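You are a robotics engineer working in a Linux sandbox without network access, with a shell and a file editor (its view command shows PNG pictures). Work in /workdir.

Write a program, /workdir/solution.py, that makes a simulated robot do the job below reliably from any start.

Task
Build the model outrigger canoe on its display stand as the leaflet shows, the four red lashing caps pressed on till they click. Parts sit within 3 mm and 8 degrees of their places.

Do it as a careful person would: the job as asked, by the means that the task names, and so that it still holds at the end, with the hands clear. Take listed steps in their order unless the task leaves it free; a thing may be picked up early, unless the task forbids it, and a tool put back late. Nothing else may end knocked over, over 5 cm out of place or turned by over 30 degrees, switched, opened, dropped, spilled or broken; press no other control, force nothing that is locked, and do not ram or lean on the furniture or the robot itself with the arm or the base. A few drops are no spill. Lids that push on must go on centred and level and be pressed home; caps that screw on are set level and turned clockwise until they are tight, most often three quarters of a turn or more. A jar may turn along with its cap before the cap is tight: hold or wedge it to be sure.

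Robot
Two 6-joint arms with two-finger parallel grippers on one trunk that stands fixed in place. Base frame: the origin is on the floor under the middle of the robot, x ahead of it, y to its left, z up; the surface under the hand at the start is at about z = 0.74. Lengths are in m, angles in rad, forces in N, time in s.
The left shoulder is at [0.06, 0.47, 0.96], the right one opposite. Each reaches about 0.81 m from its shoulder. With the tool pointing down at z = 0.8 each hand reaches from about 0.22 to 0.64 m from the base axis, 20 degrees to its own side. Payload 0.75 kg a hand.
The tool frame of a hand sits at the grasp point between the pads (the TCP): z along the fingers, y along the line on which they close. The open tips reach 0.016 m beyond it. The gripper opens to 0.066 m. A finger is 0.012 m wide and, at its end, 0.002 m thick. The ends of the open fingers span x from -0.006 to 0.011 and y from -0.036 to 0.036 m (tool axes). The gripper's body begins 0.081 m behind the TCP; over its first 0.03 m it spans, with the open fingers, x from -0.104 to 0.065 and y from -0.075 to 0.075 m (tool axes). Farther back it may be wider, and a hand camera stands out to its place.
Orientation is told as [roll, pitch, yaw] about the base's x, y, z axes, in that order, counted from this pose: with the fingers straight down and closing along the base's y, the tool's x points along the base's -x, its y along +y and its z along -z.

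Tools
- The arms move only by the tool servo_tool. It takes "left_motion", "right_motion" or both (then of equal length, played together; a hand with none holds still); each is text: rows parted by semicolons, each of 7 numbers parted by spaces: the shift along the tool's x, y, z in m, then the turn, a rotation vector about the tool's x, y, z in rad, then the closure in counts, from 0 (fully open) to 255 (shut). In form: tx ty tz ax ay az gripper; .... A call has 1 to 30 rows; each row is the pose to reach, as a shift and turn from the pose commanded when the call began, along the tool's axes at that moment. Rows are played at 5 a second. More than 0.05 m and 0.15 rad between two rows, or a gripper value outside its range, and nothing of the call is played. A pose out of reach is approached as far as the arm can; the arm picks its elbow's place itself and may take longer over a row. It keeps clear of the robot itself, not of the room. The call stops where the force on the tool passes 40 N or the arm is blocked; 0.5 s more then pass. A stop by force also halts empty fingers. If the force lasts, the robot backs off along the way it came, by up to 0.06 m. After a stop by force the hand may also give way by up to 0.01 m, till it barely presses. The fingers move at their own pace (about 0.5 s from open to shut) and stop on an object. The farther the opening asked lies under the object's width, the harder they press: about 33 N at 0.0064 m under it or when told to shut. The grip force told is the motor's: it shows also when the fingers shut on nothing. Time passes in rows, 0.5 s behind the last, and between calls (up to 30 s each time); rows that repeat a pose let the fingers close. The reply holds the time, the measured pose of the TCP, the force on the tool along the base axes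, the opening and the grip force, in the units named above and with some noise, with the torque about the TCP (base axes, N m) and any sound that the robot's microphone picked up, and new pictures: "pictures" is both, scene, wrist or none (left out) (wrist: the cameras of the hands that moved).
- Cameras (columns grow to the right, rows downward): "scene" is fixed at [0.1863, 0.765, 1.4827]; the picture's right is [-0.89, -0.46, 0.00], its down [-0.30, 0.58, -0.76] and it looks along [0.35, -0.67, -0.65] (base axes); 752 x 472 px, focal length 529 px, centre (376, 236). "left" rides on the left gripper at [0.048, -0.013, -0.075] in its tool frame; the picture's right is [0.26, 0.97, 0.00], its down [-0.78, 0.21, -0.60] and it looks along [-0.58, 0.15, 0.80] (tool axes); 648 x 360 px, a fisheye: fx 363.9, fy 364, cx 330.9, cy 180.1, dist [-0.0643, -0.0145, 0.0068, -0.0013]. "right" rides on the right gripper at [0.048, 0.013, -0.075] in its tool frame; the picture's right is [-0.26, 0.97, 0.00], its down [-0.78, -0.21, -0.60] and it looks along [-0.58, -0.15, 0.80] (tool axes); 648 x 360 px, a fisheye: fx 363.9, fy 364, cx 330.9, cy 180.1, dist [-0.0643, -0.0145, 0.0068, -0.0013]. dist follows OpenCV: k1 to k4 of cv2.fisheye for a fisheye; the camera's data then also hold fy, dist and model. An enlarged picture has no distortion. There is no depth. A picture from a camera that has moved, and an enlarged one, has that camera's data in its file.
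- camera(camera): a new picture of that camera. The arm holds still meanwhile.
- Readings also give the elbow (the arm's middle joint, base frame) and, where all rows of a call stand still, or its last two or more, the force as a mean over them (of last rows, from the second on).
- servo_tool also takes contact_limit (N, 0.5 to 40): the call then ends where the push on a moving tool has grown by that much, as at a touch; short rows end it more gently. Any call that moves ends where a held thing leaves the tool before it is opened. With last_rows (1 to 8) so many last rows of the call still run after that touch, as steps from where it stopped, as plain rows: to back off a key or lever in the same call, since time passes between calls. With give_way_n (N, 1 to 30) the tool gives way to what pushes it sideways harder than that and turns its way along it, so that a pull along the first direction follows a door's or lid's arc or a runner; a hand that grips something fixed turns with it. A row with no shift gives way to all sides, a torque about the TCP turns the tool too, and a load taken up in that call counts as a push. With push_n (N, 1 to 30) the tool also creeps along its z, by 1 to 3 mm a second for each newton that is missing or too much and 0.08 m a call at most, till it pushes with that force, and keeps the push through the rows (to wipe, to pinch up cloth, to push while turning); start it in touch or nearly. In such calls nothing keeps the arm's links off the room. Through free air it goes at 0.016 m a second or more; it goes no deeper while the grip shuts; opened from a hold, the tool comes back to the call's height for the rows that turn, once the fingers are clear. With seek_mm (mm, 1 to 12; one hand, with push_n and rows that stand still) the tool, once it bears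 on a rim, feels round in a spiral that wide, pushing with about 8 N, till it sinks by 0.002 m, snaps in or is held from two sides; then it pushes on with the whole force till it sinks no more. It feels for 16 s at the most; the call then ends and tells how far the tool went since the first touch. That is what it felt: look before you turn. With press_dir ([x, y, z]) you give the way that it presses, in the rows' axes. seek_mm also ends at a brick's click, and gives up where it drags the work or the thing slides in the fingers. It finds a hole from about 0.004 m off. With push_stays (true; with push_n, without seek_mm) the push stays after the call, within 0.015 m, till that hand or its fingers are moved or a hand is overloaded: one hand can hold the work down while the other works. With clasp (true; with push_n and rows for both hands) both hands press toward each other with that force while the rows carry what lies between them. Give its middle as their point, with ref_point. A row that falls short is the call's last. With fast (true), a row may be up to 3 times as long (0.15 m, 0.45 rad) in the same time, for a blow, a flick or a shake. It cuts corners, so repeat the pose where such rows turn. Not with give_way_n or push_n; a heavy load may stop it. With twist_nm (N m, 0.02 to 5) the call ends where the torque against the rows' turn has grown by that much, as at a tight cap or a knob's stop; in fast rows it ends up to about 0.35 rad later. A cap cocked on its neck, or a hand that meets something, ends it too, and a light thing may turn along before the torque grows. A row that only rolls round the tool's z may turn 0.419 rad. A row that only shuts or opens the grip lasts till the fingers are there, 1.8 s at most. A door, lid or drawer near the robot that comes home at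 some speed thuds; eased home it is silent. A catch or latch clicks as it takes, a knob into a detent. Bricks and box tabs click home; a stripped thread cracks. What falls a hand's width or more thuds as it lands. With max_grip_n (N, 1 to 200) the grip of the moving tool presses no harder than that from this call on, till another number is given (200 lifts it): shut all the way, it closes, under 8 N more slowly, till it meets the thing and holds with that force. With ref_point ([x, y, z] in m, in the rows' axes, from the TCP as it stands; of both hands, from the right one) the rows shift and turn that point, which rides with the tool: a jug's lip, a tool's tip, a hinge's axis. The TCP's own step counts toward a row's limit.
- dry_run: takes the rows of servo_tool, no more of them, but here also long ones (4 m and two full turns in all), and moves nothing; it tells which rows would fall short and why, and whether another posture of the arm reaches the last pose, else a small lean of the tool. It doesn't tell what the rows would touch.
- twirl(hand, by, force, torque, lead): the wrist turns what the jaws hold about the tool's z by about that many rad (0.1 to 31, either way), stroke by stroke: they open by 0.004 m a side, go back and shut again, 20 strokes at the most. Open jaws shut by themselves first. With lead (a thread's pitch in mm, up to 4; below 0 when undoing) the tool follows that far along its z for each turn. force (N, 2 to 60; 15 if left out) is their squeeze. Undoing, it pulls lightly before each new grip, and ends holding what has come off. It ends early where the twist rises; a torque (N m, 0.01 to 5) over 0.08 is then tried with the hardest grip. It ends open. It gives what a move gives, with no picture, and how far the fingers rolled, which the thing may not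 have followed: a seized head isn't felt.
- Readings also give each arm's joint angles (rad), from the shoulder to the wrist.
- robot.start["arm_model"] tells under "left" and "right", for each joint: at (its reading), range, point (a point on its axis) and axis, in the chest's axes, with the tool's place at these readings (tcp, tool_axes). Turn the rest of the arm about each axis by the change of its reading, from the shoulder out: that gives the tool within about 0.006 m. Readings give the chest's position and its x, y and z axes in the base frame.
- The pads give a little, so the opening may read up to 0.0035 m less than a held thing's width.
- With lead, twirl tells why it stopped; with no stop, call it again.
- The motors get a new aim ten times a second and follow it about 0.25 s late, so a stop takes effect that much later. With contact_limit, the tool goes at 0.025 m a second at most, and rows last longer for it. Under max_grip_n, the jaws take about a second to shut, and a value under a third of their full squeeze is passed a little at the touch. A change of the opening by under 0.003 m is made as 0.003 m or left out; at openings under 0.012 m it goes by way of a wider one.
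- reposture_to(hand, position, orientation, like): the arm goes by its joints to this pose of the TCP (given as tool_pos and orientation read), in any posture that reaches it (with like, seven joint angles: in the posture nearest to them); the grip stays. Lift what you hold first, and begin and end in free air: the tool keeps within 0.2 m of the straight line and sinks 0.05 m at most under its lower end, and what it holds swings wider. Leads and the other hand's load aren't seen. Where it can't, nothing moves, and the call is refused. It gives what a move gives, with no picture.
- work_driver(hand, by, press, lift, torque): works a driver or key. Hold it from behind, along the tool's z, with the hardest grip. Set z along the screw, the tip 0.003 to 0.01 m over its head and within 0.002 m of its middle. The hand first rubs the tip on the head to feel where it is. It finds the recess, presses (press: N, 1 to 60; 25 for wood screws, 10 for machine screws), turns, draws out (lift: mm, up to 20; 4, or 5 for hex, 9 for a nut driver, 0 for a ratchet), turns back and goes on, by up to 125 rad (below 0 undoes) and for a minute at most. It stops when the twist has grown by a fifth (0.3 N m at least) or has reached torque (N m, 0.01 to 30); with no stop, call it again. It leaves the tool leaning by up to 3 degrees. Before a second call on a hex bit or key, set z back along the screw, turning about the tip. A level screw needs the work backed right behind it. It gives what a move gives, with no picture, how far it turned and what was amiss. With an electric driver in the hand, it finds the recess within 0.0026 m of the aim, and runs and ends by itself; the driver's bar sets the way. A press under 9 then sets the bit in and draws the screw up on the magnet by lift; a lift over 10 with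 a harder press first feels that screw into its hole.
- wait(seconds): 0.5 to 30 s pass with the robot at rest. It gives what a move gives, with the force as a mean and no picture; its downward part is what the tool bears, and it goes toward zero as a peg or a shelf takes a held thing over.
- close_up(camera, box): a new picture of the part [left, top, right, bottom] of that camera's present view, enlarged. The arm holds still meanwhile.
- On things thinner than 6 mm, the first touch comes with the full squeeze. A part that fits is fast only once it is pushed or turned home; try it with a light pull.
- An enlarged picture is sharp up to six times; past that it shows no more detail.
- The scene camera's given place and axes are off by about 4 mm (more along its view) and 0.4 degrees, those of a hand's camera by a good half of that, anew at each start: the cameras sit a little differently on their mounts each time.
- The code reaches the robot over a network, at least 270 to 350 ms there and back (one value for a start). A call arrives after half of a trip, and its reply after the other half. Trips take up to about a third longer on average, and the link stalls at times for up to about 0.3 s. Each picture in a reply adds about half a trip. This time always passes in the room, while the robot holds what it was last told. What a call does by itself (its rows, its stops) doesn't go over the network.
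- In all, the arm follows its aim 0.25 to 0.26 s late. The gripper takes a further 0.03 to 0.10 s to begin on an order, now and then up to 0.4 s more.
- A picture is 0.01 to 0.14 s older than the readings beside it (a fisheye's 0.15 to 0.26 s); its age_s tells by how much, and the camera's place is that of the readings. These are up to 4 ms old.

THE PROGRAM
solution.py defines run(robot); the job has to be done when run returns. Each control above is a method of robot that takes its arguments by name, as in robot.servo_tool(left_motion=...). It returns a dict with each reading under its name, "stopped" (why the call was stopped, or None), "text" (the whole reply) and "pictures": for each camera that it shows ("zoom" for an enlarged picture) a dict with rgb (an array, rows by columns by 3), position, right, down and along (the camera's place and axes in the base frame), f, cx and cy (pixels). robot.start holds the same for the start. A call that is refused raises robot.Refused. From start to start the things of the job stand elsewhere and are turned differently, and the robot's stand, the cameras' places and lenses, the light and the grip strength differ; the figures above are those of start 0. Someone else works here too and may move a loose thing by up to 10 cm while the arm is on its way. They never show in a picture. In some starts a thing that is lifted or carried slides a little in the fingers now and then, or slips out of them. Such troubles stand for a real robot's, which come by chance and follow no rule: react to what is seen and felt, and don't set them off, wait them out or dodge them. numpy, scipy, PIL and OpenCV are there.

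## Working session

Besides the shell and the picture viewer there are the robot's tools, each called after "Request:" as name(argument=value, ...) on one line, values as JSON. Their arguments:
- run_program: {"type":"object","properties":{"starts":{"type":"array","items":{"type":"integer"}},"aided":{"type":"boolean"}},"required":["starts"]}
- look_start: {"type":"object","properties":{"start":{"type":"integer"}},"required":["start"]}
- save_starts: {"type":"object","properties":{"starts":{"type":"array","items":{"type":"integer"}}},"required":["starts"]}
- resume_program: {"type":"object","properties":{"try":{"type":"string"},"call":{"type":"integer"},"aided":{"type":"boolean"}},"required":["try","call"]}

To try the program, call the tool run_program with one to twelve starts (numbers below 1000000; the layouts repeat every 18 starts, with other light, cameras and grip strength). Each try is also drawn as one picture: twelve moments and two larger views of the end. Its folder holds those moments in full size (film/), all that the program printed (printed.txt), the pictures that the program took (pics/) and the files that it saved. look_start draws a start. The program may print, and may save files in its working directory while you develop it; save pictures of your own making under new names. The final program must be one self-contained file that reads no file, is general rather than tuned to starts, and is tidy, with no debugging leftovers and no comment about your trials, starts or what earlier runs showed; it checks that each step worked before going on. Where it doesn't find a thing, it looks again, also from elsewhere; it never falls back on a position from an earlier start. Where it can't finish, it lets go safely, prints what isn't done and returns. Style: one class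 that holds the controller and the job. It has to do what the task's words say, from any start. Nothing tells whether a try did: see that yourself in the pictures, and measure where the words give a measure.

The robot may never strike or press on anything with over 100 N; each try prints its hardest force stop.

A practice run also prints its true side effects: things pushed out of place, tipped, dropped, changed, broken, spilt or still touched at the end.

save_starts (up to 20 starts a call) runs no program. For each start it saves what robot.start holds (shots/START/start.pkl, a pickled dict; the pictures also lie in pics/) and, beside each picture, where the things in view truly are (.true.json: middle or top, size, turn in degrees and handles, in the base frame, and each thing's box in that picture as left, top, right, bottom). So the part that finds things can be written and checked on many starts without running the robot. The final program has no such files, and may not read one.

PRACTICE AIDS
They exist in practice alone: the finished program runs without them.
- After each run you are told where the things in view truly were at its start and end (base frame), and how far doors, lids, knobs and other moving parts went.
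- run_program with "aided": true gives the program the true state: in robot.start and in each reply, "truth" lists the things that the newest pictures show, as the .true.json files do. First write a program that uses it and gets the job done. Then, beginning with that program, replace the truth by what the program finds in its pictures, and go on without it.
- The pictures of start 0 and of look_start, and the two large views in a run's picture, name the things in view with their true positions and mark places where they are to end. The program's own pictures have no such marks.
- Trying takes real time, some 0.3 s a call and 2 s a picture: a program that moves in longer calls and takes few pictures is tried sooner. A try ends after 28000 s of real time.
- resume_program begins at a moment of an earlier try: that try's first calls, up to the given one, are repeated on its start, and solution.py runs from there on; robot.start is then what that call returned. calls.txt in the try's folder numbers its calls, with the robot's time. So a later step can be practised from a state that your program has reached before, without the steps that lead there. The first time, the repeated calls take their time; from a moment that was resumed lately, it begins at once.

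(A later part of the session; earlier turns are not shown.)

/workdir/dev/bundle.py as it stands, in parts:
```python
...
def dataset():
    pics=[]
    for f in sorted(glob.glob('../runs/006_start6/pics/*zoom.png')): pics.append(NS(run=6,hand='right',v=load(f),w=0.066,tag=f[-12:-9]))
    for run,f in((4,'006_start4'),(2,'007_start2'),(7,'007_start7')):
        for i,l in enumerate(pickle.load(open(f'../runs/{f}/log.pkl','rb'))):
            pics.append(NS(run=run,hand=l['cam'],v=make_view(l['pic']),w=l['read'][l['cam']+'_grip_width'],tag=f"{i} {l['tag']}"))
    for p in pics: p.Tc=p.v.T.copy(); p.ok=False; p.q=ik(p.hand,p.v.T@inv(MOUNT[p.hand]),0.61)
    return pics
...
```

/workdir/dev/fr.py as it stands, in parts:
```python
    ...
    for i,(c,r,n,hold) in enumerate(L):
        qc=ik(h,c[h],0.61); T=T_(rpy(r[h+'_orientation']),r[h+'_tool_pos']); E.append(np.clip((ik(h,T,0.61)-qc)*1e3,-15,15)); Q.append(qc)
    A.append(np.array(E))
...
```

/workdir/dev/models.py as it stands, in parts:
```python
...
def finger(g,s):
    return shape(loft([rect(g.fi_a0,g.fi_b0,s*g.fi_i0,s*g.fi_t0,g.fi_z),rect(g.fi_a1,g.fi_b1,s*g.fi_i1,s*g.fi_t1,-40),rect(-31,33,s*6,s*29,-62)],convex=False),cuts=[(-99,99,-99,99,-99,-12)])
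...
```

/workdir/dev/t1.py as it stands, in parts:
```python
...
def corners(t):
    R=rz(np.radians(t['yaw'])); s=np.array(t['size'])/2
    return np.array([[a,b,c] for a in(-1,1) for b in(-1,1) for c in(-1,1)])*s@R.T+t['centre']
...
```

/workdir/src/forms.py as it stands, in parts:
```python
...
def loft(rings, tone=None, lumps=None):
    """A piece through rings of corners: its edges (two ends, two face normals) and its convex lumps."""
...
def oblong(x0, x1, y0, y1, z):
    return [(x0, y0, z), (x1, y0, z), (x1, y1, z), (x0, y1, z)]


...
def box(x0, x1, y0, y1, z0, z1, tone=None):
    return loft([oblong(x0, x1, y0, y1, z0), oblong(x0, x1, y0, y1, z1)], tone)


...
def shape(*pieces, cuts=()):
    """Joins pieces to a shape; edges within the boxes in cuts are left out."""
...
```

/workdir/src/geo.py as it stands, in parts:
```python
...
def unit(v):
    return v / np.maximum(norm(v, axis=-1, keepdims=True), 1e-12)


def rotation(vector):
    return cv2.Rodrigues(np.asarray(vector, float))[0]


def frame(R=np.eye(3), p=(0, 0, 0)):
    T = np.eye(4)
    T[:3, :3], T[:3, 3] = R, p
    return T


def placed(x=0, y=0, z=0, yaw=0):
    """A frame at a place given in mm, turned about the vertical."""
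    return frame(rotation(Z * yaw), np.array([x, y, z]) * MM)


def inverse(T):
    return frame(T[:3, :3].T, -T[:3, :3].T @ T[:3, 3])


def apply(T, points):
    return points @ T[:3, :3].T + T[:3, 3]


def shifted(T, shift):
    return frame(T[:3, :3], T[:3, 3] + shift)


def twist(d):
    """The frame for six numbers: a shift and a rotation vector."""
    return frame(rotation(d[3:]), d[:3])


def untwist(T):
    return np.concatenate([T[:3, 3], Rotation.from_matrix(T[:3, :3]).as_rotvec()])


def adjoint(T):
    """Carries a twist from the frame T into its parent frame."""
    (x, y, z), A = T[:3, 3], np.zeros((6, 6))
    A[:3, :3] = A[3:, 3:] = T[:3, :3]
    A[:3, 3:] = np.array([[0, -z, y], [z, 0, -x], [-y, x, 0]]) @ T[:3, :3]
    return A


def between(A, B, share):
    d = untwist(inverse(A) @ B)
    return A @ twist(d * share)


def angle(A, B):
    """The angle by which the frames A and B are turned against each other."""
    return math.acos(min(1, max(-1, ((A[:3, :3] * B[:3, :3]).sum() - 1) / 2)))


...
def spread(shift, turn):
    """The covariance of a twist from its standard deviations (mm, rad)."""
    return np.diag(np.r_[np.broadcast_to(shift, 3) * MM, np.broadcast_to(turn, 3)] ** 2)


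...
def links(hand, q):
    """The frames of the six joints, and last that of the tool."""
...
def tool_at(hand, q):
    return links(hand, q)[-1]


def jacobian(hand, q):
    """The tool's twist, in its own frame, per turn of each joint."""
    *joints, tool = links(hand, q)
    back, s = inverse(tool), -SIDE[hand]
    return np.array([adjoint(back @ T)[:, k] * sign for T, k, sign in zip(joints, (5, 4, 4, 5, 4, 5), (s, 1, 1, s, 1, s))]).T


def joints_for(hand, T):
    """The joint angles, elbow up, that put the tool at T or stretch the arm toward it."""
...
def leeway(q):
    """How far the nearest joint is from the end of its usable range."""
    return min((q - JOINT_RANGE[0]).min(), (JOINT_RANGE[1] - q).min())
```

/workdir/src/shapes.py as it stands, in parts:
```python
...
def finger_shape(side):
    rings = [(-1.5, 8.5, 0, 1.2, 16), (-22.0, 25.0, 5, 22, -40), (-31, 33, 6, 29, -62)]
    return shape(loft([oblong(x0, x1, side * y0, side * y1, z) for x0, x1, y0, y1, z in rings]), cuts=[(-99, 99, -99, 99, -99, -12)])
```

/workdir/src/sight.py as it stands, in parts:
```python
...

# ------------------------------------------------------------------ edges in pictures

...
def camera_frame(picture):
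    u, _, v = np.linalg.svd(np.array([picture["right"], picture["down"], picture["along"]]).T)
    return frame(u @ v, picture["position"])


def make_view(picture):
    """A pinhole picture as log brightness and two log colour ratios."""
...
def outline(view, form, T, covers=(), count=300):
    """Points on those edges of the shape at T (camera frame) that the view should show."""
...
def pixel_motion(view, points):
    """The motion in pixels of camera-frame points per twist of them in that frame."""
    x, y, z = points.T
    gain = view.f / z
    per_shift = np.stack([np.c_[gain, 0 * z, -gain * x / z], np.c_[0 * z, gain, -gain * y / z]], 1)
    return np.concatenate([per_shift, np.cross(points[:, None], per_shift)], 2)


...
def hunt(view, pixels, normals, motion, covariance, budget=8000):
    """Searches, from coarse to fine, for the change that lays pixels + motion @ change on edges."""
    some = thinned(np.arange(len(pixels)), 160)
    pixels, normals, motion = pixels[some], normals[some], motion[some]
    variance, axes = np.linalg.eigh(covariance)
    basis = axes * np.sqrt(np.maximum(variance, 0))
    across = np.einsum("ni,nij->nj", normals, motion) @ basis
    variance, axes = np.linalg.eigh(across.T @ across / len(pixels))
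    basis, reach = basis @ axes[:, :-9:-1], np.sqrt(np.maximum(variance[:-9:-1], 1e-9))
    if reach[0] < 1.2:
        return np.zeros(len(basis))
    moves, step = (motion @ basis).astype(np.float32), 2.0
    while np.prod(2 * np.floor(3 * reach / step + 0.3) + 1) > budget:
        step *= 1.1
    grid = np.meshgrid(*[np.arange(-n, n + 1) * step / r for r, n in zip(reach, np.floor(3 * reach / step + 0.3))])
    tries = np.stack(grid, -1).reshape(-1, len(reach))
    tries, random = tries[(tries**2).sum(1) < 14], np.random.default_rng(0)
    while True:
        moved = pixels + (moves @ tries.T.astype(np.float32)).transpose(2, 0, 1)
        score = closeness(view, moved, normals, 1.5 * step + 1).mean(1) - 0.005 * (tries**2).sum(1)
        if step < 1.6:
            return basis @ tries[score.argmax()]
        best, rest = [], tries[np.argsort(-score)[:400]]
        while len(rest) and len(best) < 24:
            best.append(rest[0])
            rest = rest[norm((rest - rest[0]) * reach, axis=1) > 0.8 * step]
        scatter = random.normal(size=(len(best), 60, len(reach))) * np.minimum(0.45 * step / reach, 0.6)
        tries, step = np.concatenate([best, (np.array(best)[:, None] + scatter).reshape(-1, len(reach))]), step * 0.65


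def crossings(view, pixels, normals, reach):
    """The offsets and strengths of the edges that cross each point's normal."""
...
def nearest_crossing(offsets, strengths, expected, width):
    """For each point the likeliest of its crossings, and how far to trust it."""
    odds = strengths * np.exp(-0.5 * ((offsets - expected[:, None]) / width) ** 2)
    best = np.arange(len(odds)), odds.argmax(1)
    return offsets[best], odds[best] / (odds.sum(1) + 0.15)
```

```bash
cd /workdir/src; cat > body.py <<'E'
from sight import *

# ------------------------------------------------------------------ the gripper

FINGERS = {side: finger_shape(side) for side in (-1, 1)}
WIDEST = 0.066
CLOSURES = ([0, 0.0099, 0.019, 0.035, 0.05, WIDEST], [255, 220, 180, 120, 60, 0])
# Friction leaves each joint this far from its aim (rad), after turning backward and forward.
LAG = np.array([[3, 50, 12, 3, 6, 3], [-3, 4, 3, -3, -6, -3]]) * 1e-3


def gripper_shape(hand):
    """The fingers (shut), rail, motor, bracket, camera and wrist, for keeping clear of things."""
    fingers = [loft([oblong(-3, 10, 0, s * 2, 16), oblong(-32, 34, 0, s * 28, -62)]) for s in (-1, 1)]
    roots = [box(-32, 34, 0, s * 28, -80, -62) for s in (-1, 1)]
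    y = -13 * SIDE[hand]
    return shape(*fingers, *roots, box(-23, 23, -79, 79, -109, -74), box(-37, 32, -34, 34, -225, -100),
                 box(-110, -37, -26, 26, -149, -97), box(23, 69, y - 15, y + 15, -99, -72))


GRIPPER = {hand: gripper_shape(hand) for hand in HANDS}
GRIPPER_SIDES = np.array([-1, 1, -1, 1, 0, 0, 0, 0])
GRIPPER_SLACK = np.array([0, 0, 2, 2, 4, 4, 4, 3]) * MM
E
cat > core.py <<'E'
from body import *


class Setback(Exception):
    """A step did not go as planned."""


class Core:
    def __init__(self, robot):
        self.robot, self.reading = robot, robot.start
        self.covariance, self.things, self.arms = np.zeros((0, 0)), [], {}
        self.random = np.random.default_rng(0)
        for hand in HANDS:
            lens = robot.start["pictures"][hand]
            arm = self.arms[hand] = Record(
                hand=hand, lens={key: lens[key] for key in ("f", "fy", "cx", "cy", "dist")}, size=np.array(np.shape(lens["rgb"])[1::-1]),
                offset=np.zeros(6), offset_at=self.reserve(np.diag([0.03, 0.012, 0.015, 0.05, 0.04, 0.03]) ** 2),
                wobble=np.zeros(6), wobble_at=self.reserve(np.diag(WOBBLE) ** 2),
                aim=None, closure=0, lag=LAG.copy(), seen_from=self.read_joints(hand), load=None, view=None)
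            arm.camera = Record(parent=arm, T=inverse(self.read_tool(hand)) @ camera_frame(lens),
                                at=self.reserve(spread([1.8, 1.8, 2.8], 0.004)))

    # -------------------------------------------------------------- where things are
    # One Kalman filter holds the errors of the joint readings, the cameras' mounts and every thing's pose.

    def reserve(self, covariance):
        first = len(self.covariance)
        self.covariance = np.pad(self.covariance, (0, 6))
        self.covariance[first:, first:] = covariance
        return slice(first, first + 6)

    def read_tool(self, hand):
        R = Rotation.from_euler("xyz", self.reading[hand + "_orientation"]).as_matrix() @ DOWN
        return frame(R, self.reading[hand + "_tool_pos"])

    def read_joints(self, hand):
        return joints_for(hand, self.read_tool(hand))

    def joints(self, hand):
        arm = self.arms[hand]
        return self.read_joints(hand) + arm.offset + arm.wobble

    def tool(self, hand):
        return tool_at(hand, self.joints(hand))

    def opening(self, hand):
        return self.reading[hand + "_grip_width"]

    def pose(self, node):
        """The pose in the base frame of an arm's tool, a camera or a thing."""
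        if node is None:
            return np.eye(4)
        return self.tool(node.hand) if hasattr(node, "hand") else self.pose(node.parent) @ node.T

    def sensitivity(self, node):
        """The node's twist, in its own frame, per change of the filter's state."""
        J = np.zeros((6, len(self.covariance)))
        if hasattr(node, "hand"):
            J[:, node.offset_at] = J[:, node.wobble_at] = jacobian(node.hand, self.joints(node.hand))
        elif node is not None:
            J = adjoint(inverse(node.T)) @ self.sensitivity(node.parent)
            J[:, node.at] += np.eye(6)
        return J

    def nudge(self, change):
        for arm in self.arms.values():
            arm.offset, arm.wobble = arm.offset + change[arm.offset_at], arm.wobble + change[arm.wobble_at]
        for node in (*self.things, *[arm.camera for arm in self.arms.values()]):
            node.T = node.T @ twist(change[node.at])

    def remember(self):
        return [(node, {key: vars(node)[key] for key in ("T", "offset", "wobble") if key in vars(node)})
                for node in (*self.things, *self.arms.values(), *[arm.camera for arm in self.arms.values()])], self.covariance.copy()

    def restore(self, memory):
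        for node, values in memory[0]:
            vars(node).update(values)
        self.covariance = memory[1].copy()

    def loosen(self, thing, shift, turn, about=None):
        """Adds doubt about a thing's pose: in mm and rad along the base axes, or the axes of the frame about."""
        W = self.pose(thing)
        A = adjoint(inverse(W) @ (frame(p=apply(W, thing.form.centre)) if about is None else about))
        self.covariance[thing.at, thing.at] += A @ spread(shift, turn) @ A.T

    def put(self, thing, parent, T):
        """Sets a thing's pose on its parent, forgetting what was known of it."""
        thing.parent, thing.T = parent, T
        self.covariance[thing.at] = self.covariance[:, thing.at] = 0

    def attach(self, thing, parent):
        """Lets a thing ride on another parent from now on."""
        T = inverse(self.pose(parent)) @ self.pose(thing)
        F = np.eye(len(self.covariance))
        F[thing.at] = self.sensitivity(thing) - adjoint(inverse(T)) @ self.sensitivity(parent)
        thing.parent, thing.T, self.covariance = parent, T, F @ self.covariance @ F.T

    def age(self, arm):
        """The part of the joints' errors that depends on the posture changes as the arm moves."""
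        q = self.read_joints(arm.hand)
        keep, arm.seen_from = math.exp(-0.01 - norm(q - arm.seen_from) / 1.5), q
        arm.wobble = arm.wobble * keep
        self.covariance[arm.wobble_at] *= keep
        self.covariance[:, arm.wobble_at] *= keep
        self.covariance[arm.wobble_at, arm.wobble_at] += np.diag(WOBBLE) ** 2 * (1 - keep**2)

    # -------------------------------------------------------------- seeing

    def photograph(self, hand, points, least=0.2):
        """An enlarged picture of the hand's camera around these points, at least so many rad wide."""
        arm, lens = self.arms[hand], self.arms[hand].lens
        self.age(arm)
        rays = unit(apply(inverse(self.pose(arm.camera)), np.atleast_2d(points)))
        off = np.minimum(np.arccos(rays[:, 2]), 1.1)
        bent = off * np.polyval([*lens["dist"][::-1], 1], off**2)
        pixels = unit(rays[:, :2]) * bent[:, None] * [lens["f"], lens["fy"]] + [lens["cx"], lens["cy"]]
        middle = np.clip((pixels.min(0) + pixels.max(0)) / 2, 12, arm.size - 12)
        half = min(max(np.abs(pixels - middle).max() + 8, least * lens["f"] / 2), 250)
        middle[0] = np.clip(middle[0], half, arm.size[0] - half)
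        halves = np.minimum(half, np.minimum(middle, arm.size - middle))
        reply = self.robot.close_up(camera=hand, box=[int(round(x)) for x in (*(middle - halves), *(middle + halves))])
        view = arm.view = make_view(reply["pictures"]["zoom"])
        view.arm = arm
        return view

    def fingers(self, arm):
        """The two fingers, as things that ride on the arm."""
        return [Record(kind=None, form=form, parent=arm, T=frame(p=Y * side * self.opening(arm.hand) / 2), at=None) for side, form in FINGERS.items()]

    def covers(self, view):
        """All that can stand in the view's way: the thing, its shape and pose in the camera's frame, and a margin."""
        back, other = inverse(self.pose(view.arm.camera)), OTHER[view.arm.hand]
        found = [(thing, thing.form, back @ self.pose(thing), 0.0) for thing in self.things if thing.found]
        found += [(None, finger.form, back @ self.pose(finger), 0.7 * MM) for arm in self.arms.values() for finger in self.fingers(arm)]
        found.append((None, GRIPPER[other], back @ self.tool(other), 0.0))
        corner = norm(np.maximum(np.abs(view.centre), np.abs(view.size - view.centre))) / view.f
        middles = [apply(T, form.centre) for _, form, T, _ in found]
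        return [item for item, p in zip(found, middles)
                if math.acos(p[2] / norm(p)) < math.atan(corner) + math.asin(min(1, item[1].radius / norm(p)))]

    def outlines(self, view, things, count=300):
        back, covers = inverse(self.pose(view.arm.camera)), self.covers(view)
        lines = []
        for thing in things:
            T = back @ self.pose(thing)
            middle = apply(T, thing.form.centre)
            near = [(form, W, grow) for other, form, W, grow in covers if other is not thing and (thing.kind or other is not None)
                    and norm(np.cross(apply(W, form.centre), unit(middle))) < form.radius + 1.5 * thing.form.radius]
            lines.append(outline(view, thing.form, T, near, count))
            lines[-1].T = T
        return lines

    def seen_sensitivity(self, view, things, lines):
        camera = self.sensitivity(view.arm.camera)
        return np.vstack([adjoint(line.T) @ self.sensitivity(thing if thing.at else thing.parent) @ np.eye(len(self.covariance)) - camera
                          if thing.at else adjoint(inverse(view.arm.camera.T)) @ self.sensitivity(thing.parent) - camera
                          for thing, line in zip(things, lines)])

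    def align(self, view, things):
        """Lays the things' outlines on the view's edges and updates the filter; gives each one's share of matched outline."""
        total, size = np.zeros(len(self.covariance)), 6 * len(things)
        blocks = [slice(i, i + 6) for i in range(0, size, 6)]
        for share in (1, 0.08):
            lines = self.outlines(view, things, 150)
            if sum(len(line.points) for line in lines) < 15:
                return np.zeros(len(things))
            J = self.seen_sensitivity(view, things, lines)
            S = J @ self.covariance @ J.T
            motion = np.concatenate([pixel_motion(view, line.points) @ np.eye(size)[block] for line, block in zip(lines, blocks)])
            change = hunt(view, *[np.concatenate([vars(line)[key] for line in lines]) for key in ("pixels", "normals")], motion, S * share)
            if not change.any():
                break
            step = self.covariance @ J.T @ np.linalg.solve(S + 1e-12 * np.eye(size), change)
            self.nudge(step)
            total += step
        for reach, width in ((9, 4), (5, 2.2), (4, 1.4)):
            lines = self.outlines(view, things)
            J = self.seen_sensitivity(view, things, lines)
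            S, change, found = J @ self.covariance @ J.T, np.zeros(size), []
            for thing, line, block in zip(things, lines, blocks):
                A = adjoint(line.T @ frame(p=thing.form.centre))
                S[block, block] += A @ spread(0.12, 0.12 * MM / thing.form.radius) @ A.T
                if len(line.points):
                    rows = np.einsum("ni,nij->nj", line.normals, pixel_motion(view, line.points))
                    found.append((block, rows, crossings(view, line.pixels, line.normals, reach), 0.25 * MM * view.f / line.points[:, 2]))
            for _ in range(3):
                information, pull, scores = np.zeros((size, size)), np.zeros(size), np.zeros(len(things))
                for block, rows, (offsets, strengths), blur in found:
                    expected = rows @ change[block]
                    offset, trust = nearest_crossing(offsets, strengths, expected, np.hypot(width, 0.7 * blur)[:, None])
                    weighted = rows.T * trust / (4 + 4 * blur**2)
                    information[block, block], pull[block] = weighted @ rows, weighted @ offset
                    scores[block.start // 6] = trust.mean()
                gain = np.linalg.inv(np.eye(size) + information @ S)
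                weights = gain @ (pull + information @ J @ total)
                change = S @ weights - J @ total
            step = self.covariance @ J.T @ weights - total
            self.nudge(step)
            total += step
        K = self.covariance @ J.T
        self.covariance = self.covariance - K @ gain @ information @ K.T
        self.covariance = (self.covariance + self.covariance.T) / 2
        return scores

    # -------------------------------------------------------------- keeping clear

    def obstacles(self, hand, without=(), poses=None):
        """Points on all that the hand must not touch."""
        other, held = OTHER[hand], self.arms[hand].load
        clouds = [apply(poses.get(id(thing)) if poses and id(thing) in poses else self.pose(thing), thing.form.skin)
                  for thing in self.things if thing.found and not any(thing is t for t in (*without, held))]
        return np.concatenate([*clouds, apply(self.tool(other), GRIPPER[other].skin[::6])])

    def clearance(self, hand, q, points, opening, load=None):
        """The gap between the arm (with a load: shape and pose in the hand) and the points or the table."""
        *joints, tool = links(hand, q)
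        form, local = GRIPPER[hand], (points - tool[:3, 3]) @ tool[:3, :3]
        near = local[(np.abs(local - [-0.02, 0, -0.1]) < [0.125, 0.115, 0.155]).all(1)]
        tips = np.array([[x, y * (opening / 2 + 0.002), 0.016] for x in (-0.003, 0.01) for y in (-1, 1)])
        gap = min(apply(tool, tips)[:, 2].min(), apply(tool, form.corners[form.corners[:, 2] < 0])[:, 2].min() - 4 * MM) - TABLE
        if len(near):
            planes = form.planes[:, :6]
            reach = planes[..., 3] - planes[..., 1] * GRIPPER_SIDES[:, None] * opening / 2 - GRIPPER_SLACK[:, None]
            gap = min(gap, (near @ planes[..., :3].reshape(-1, 3).T + reach.ravel()).reshape(len(near), -1, 6).max(2).min())
        elbow, way = joints[2][:3, 3], joints[2][:3, 2]
        high = points[points[:, 2] > joints[4][2, 3] - 0.08] - elbow
        if len(high):
            gap = min(gap, norm(high - np.clip(high @ way, 0, FOREARM)[:, None] * way, axis=1).min() - 0.036)
        if load:
            form, T = load
            low, high = form.corners.min(0), form.corners.max(0)
            gaps = np.abs(apply(inverse(T), local) - (low + high) / 2) - (high - low) / 2
            gap = min(gap, gaps.max(1).min(), apply(tool @ T, form.corners)[:, 2].min() - TABLE)
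        return gap

    def route(self, hand, goal, opening):
        """Joint waypoints from where the arm is to the goal, clear of everything."""
        start, held = self.joints(hand), self.arms[hand].load
        points, load = self.obstacles(hand), held and (held.form, held.T)
        ends = [(q, self.clearance(hand, q, points, opening, load)) for q in (start, goal)]
        known = {}

        def length(a, b):
            return norm((a - b) * [0.6, 0.6, 0.45, 0.25, 0.25, 0.12 + (held.form.radius if held else 0)])

        def free(a, b, margin):
            key = a.tobytes(), b.tobytes(), margin
            if key not in known:
                count = int(length(a, b) / 0.015) + 2
                known[key] = all(
                    self.clearance(hand, q, points, opening, load) > min(margin, *[gap - 1.5 * MM + 0.1 * length(q, end) for end, gap in ends])
                    for q in self.random.permutation(np.linspace(a, b, count)))
            return known[key]

        def exits(q):
            T = tool_at(hand, q)
            inward = unit((SHOULDER[hand] - T[:3, 3]) * [1, 1, 0])
            ways = [Z * 0.04, -T[:3, 2] * 0.06, Z * 0.1, -T[:3, 2] * 0.13, Z * 0.1 + inward * 0.04, Z * 0.2 + inward * 0.1]
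            return [q] + [p for p in (joints_for(hand, shifted(T, way)) for way in ways) if leeway(p) > -0.05]

        middles = [(start + goal) / 2 + self.random.normal(size=6) * [0.3, 0.35, 0.3, 0.2, 0.3, 0.3] * (0.4 + i / 40) - [0, 0.3, 0, 0, 0, 0] for i in range(40)]
        middles = [[]] + [[q] for q in middles if leeway(q) > 0]
        paths = [[start, a, *middle, b, goal] for a in exits(start) for b in exits(goal) for middle in middles]
        paths.sort(key=lambda path: sum(map(length, path, path[1:])) + 0.3 * len(path))
        for margin in (22 * MM, 8 * MM):
            for path in paths:
                if all(free(a, b, margin) for a, b in zip([path[0], path[-2], *path[1:-2]], [path[1], path[-1], *path[2:-1]])):
                    return [b for a, b in zip(path, path[1:]) if b is not a]
        raise Setback("no free way for the %s hand" % hand)

    # -------------------------------------------------------------- moving

    def lag(self, arm, q, way):
        """How far the joints stay off their aims after turning this way; a joint that is to rest gets the middle."""
        lag = arm.lag * self.lag_scale(q)
        return lag.mean(0) + (lag[1] - lag[0]) / 2 * np.clip(way / 1.2e-3, -1, 1)

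    @staticmethod
    def lag_scale(q):
        scale = np.ones((2, 6))
        scale[0, 1] = max(0.3, (UPPER_ARM[0] * math.cos(q[1]) + UPPER_ARM[2] * math.sin(q[1]) + FOREARM * math.sin(q[1] + q[2])) / 0.5)
        return scale

    def send(self, hand, aims, **options):
        """Plays these aims for the tool, one a row; a force stop is a setback."""
        arm, rows = self.arms[hand], []
        for aim in aims:
            last = rows[-1] if rows else arm.aim
            count = int(max(norm(aim[:3, 3] - last[:3, 3]) / 0.048, angle(aim, last) / 0.145)) + 1
            rows += [between(last, aim, i / count) for i in range(1, count + 1)]
        for first in range(0, len(rows), 30):
            back, part = inverse(arm.aim), rows[first:first + 30]
            text = "; ".join(" ".join("%.6f" % x for x in untwist(back @ row)) + " %d" % arm.closure for row in part)
            self.reading = self.robot.servo_tool(**{hand + "_motion": text}, **options)
            arm.aim = part[-1]
            if self.reading["stopped"] or any("out of reach" in key for key in self.reading):
                arm.aim = self.read_tool(hand)
                raise Setback("the %s hand was stopped: %s" % (hand, self.reading["stopped"] or "out of reach"))

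    def play(self, hand, path, speed=0.2, learn=True, **options):
        """Runs the arm through joint waypoints, aiming ahead of each joint by its lag."""
        arm, start, aims = self.arms[hand], self.joints(hand), []
        error = arm.offset + arm.wobble
        for a, b in zip([start, *path], path):
            count = int(norm((b - a) * [0.6, 0.5, 0.4, 0.2, 0.2, 0.2]) / (0.2 * speed)) + 1
            aims += [a - error - self.lag(arm, a, b - a)] if aims or count > 1 else []
            aims += [q - error - self.lag(arm, q, b - a) for q in np.linspace(a, b, count + 1)[1:]]
        aims = np.clip(aims, JOINT_RANGE[0] - 0.06, JOINT_RANGE[1] + 0.025)
        self.send(hand, [tool_at(hand, q) for q in aims], **options)
        if learn and len(path) == 1:
            q = self.joints(hand)
            behind, side = (q - error - aims[-1]) / self.lag_scale(q), (path[-1] > start).astype(int)
            for joint in np.nonzero((np.abs(path[-1] - start) > 5e-3) & (np.abs(path[-1] - start) < 0.15))[0]:
                arm.lag[side[joint], joint] += 0.15 * np.clip(behind[side[joint], joint] - arm.lag[side[joint], joint], -0.01, 0.01)

    def travel(self, hand, T, speed=0.2):
        goal = joints_for(hand, T)
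        if leeway(goal) < -0.04:
            raise Setback("out of the %s hand's reach" % hand)
        self.play(hand, self.route(hand, goal, self.opening(hand)), speed)

    def slide(self, hand, T, speed=0.06, **options):
        """Moves the tool to T on a straight line."""
        start = self.tool(hand)
        count = int(max(norm(T[:3, 3] - start[:3, 3]) / 0.035, angle(T, start) / 0.2)) + 1
        self.play(hand, [joints_for(hand, between(start, T, i / count)) for i in range(1, count + 1)], speed, **options)

    def grip(self, hand, opening, **options):
        arm = self.arms[hand]
        arm.closure = int(np.interp(opening, *CLOSURES))
        self.send(hand, [arm.aim] * 2, **options)

    def anchor(self, hand, T):
        """Goes to T by the joints, which also makes the arm's aim known."""
        arm = self.arms[hand]
        arm.aim = tool_at(hand, joints_for(hand, T) - arm.offset - arm.wobble)
        orientation = Rotation.from_matrix(arm.aim[:3, :3] @ DOWN).as_euler("xyz")
        self.reading = self.robot.reposture_to(hand=hand, position=arm.aim[:3, 3].tolist(), orientation=orientation.tolist())
E
sed -i 's/^# Friction leaves/WOBBLE = np.array([2, 3, 3, 6, 6, 4]) * 1e-3\n# Friction leaves/' body.py
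cat > /workdir/dev/aid.py <<'E'
import sys; sys.path.insert(0,'/workdir/src')
from core import *
import shapes,json,pickle,time
np.set_printoptions(precision=3,suppress=True,linewidth=170)
NAMES={'canoe display stand':'stand','canoe hull':'hull','outrigger float':'float','outrigger boom':'boom','canoe seat':'seat','bamboo platform':'platform','tiki figure':'tiki','little drum':'drum','carved prow':'prow','tall stern post':'stern','paddle':'paddle','large beige sail':'large_sail','small red sail':'small_sail','red lashing cap':'cap'}
def truth(s):
    d={}
    for c in('scene','left','right'):
        for t in json.load(open(f'/workdir/shots/{s%18}/pics/000_{c}.true.json'))['things']: d[(t['name'],tuple(t['centre']))]=t
    return list(d.values())
def layout(s,forms):
    """(name, pose) from the saved truth"""
    out=[]
    for t in truth(s):
        n=NAMES.get(t['name'])
        if not n: continue
        R=rotation(Z*np.radians(t['yaw']))
        if n=='prow' and t['tilt']>60: R=R@rotation(X*np.pi/2)
        elif n in('prow',): R=R@rotation(-Y*np.radians(t['tilt']))
        elif n in('stern','large_sail','small_sail'): R=R@rotation(Y*np.radians(t['tilt']))
        T=frame(R,np.array(t['centre'])-R@forms(n).centre)
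        if t['foot_top_z'][0]<0.7405 and n!='prow' and t['tilt']==0: T[2,3]=TABLE
        out.append((n,T))
        if n=='large_sail':
            x,y=t['centre'][0]*1e3,t['centre'][1]*1e3+7; z=740; a=-np.pi/2
            out+=[('sail_rack',placed(x,y-20,z,a)),('post_rack',placed(x-100,y-40,z,a)),('paddle_rack',placed(x-175,y-40,z,a))]
            if not any('red sail' in u['name'] for u in truth(s)): out.append(('small_sail',placed(x,y-82,743,a)@frame(rotation(Y*0.05))))
    return out
class Tap:
    """logs replies"""
    def __init__(s,robot): s.r=robot; s.start=robot.start; s.Refused=robot.Refused; s.n=0; s.t={}
    def __getattr__(s,name):
        f=getattr(s.r,name)
        def call(**kw):
            t=time.time(); r=f(**kw); s.n+=1; s.t[name]=s.t.get(name,0)+time.time()-t; s.last=r; return r
        return call
E
cat > /workdir/dev/survey.py <<'E'
from aid import *
import os
F={}
def forms(n):
    if n not in F: F[n]=getattr(shapes,n+'_shape')()
    return F[n]
def run(robot):
    s=int(os.getcwd().split('start')[-1]); robot=Tap(robot); b=Core(robot); t0=time.time(); log=[]
    for n,T in layout(s,forms):
        b.things.append(Record(kind=n,form=forms(n),parent=None,T=T,found=True,at=b.reserve(spread([1,1,0.1],[1e-4,1e-4,.01]))))
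    th={t.kind:t for t in b.things}
    home={h:frame(DOWN,[0.27,0.4*SIDE[h],1.06]) for h in HANDS}
    for h in HANDS: b.anchor(h,shifted(b.tool(h),Z*0.01))
    for h in HANDS: b.travel(h,home[h])
    rng=np.random.default_rng(s)
    def views(h,name,n,dist,rad,fit=False,local=None,low=False):
        t=th[name]; P=apply(b.pose(t),t.form.centre if local is None else np.array(local)*MM); pts=b.obstacles(h); got=[]
        for i in range(4000):
            R=rotation(Z*(rng.uniform(-1.9,1.9)-0.4*SIDE[h]))@rotation(Y*rng.uniform(-1.1,0.5))@rotation(X*rng.uniform(-.5,.5))@DOWN
            C=b.arms[h].camera.T; d=rng.uniform(*dist); T=frame(R,P-R@apply(C,unit(np.array([0,-0.3,1.]))*d)); q=joints_for(h,T); eye=(T@C)[:3,3]
            if leeway(q)<0.12 or T[0,3]<0.2 or T[1,3]*SIDE[h]<-0.12 or (eye-P)[2]<0.25*d or (low and (eye-P)[2]>0.6*d): continue
            if any(norm(unit(eye-P)-g[2])<1.3/n**.5*(1-i/4000) for g in got): continue
            if b.clearance(h,q,pts,0.066)<(0.04 if fit else 0.025): continue
            got.append((q,T,unit(eye-P)))
            if len(got)==n: break
        for q,T,_ in sorted(got,key=lambda g:g[0][5]):
            try: b.travel(h,T)
            except Setback as e: print(e); continue
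            b.photograph(h,P,2*math.atan(rad/norm(b.pose(b.arms[h].camera)[:3,3]-P))); v=b.arms[h].view; p=robot.last['pictures']['zoom']
            sc=b.align(v,[th[k] for k in('stand','hull','float')]) if fit else None
            log.append(dict(hand=h,pic=p,q=b.read_joints(h),w=b.opening(h),tag=name,Tc=b.pose(b.arms[h].camera),mount=b.arms[h].camera.T,dq=b.arms[h].offset,miss=b.joints(h)-q,sc=sc,call=robot.n))
    for h in HANDS:
        views(h,'stand',10,(0.22,0.36),0.2,True,(0,-70,20))
        views(h,'hull',3,(0.17,0.22),0.08,True,(-150*SIDE[h]*np.sign(-th['hull'].T[1,0]),0,30))
        if h=='left':
            views(h,'prow',5,(0.17,0.22),0.06); views(h,'tiki',5,(0.17,0.22),0.06); views(h,'drum',3,(0.17,0.22),0.05)
            views(h,'stern',6,(0.2,0.3),0.11); views(h,'large_sail',6,(0.28,0.42),0.2,local=(70,0,110)); views(h,'paddle',3,(0.18,0.25),0.09)
        else:
            views(h,'platform',5,(0.2,0.3),0.14); views(h,'seat',4,(0.17,0.22),0.06,low=True); views(h,'boom',4,(0.17,0.22),0.09)
        b.travel(h,home[h]); print(h,b.arms[h].offset,b.arms[h].lag*1e3)
    pickle.dump(log,open('log.pkl','wb')); print(len(log),time.time()-t0,robot.t,robot.n,b.reading['t'])
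E
cat > /workdir/solution.py <<'E'
import sys; sys.path.insert(0,'/workdir/dev')
from survey import run
E
cat > /workdir/dev/mock.py <<'E'
from aid import *
from PIL import Image
class Mock:
    """kinematics only"""
    class Refused(Exception): pass
    def __init__(s,k):
        s.start=pickle.load(open(f'/workdir/shots/{k%18}/start.pkl','rb')); s.r={k:v for k,v in s.start.items() if k!='pictures'}; s.r['stopped']=None
        s.aim={h:frame(DOWN,s.start[h+'_tool_pos']) for h in HANDS}
    def set(s,h,T):
        s.aim[h]=T; s.r[h+'_tool_pos']=T[:3,3].tolist(); s.r[h+'_orientation']=Rotation.from_matrix(T[:3,:3]@DOWN).as_euler('xyz').tolist(); return dict(s.r)
    def reposture_to(s,hand,position,orientation): return s.set(hand,frame(Rotation.from_euler('xyz',orientation).as_matrix()@DOWN,position))
    def servo_tool(s,**kw):
        for h in HANDS:
            if h+'_motion' in kw:
                rows=np.array([[float(x) for x in r.split()] for r in kw[h+'_motion'].split(';')]); assert len(rows)<=30; P=[np.eye(4)]+[twist(r[:6]) for r in rows]
                for a,b in zip(P,P[1:]): assert norm((a-b)[:3,3])<=0.05 and angle(a,b)<=0.15
                s.r[h+'_grip_width']=float(np.interp(rows[-1,6],CLOSURES[1][::-1],CLOSURES[0][::-1])); s.r['t']+=0.2*len(rows)+0.8; s.set(h,s.aim[h]@P[-1])
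        return dict(s.r)
    def close_up(s,camera,box):
        assert 0<=box[0]<box[2]<=648 and 0<=box[1]<box[3]<=360,box
        return dict(pictures=dict(zoom=dict(rgb=np.zeros((648,648,3),np.uint8),f=500,cx=324,cy=324)))
E
mkdir -p /tmp/x_start4; cd /tmp/x_start4; time python -c "
import sys; sys.path.insert(0,'/workdir/dev')
from mock import *; import survey; survey.run(Mock(4))"
```

```text
left [0. 0. 0. 0. 0. 0.] [[ 1.841 47.    12.     1.566  5.1    3.   ]
 [-0.431  2.891  1.843 -2.164 -4.336 -1.564]]
right [0. 0. 0. 0. 0. 0.] [[ 1.566 48.5   12.     2.55   4.335  3.   ]
 [-1.566  2.457  2.168 -2.548 -5.1   -1.564]]
67 12.536150693893433 {'reposture_to': 0.000164031982421875, 'servo_tool': 0.028662443161010742, 'close_up': 0.0029926300048828125} 148 346.6000000000001
real	0m12.940s
user	0m13.097s
sys	0m0.548s
```

```bash
cd /workdir && ls -la && wc -l src/* dev/*
```

```text
total 44
drwxr-xr-x  9 agent agent 4096 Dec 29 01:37 .
drwxr-xr-x 22 root  root  4096 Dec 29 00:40 ..
drwxr-xr-x  3 agent agent 4096 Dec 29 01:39 dev
drwxr-xr-x  2 agent agent 4096 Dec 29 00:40 pics
drwxr-xr-x 17 agent agent 4096 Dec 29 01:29 runs
drwxr-xr-x 20 agent agent 4096 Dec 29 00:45 shots
-rw-r--r--  1 agent agent   69 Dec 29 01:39 solution.py
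drwxr-xr-x  2 agent agent 4096 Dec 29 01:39 src
drwxr-xr-x  3 agent agent 4096 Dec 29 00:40 start0
drwxr-xr-x  2 agent agent 4096 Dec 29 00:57 v
     24 src/body.py
    338 src/core.py
     91 src/forms.py
    132 src/geo.py
    131 src/shapes.py
    166 src/sight.py
      0 dev/__pycache__
     36 dev/aid.py
     84 dev/base.py
    198 dev/bundle.pkl
    112 dev/bundle.py
     25 dev/errfit.py
     10 dev/fr.py
      4 dev/logsheet.py
     21 dev/mock.py
     53 dev/models.py
      0 dev/params.json
     19 dev/plot.py
     12 dev/sheet.py
     41 dev/survey.py
     14 dev/t1.py
     29 dev/t2.py
      8 dev/t3.py
     11 dev/t4.py
     17 dev/t5.py
     14 dev/t6.py
     22 dev/t7.py
     27 dev/t8.py
     23 dev/tools.py
    145 dev/vis.py
   1807 totalwc: dev/__pycache__: Is a directory
```

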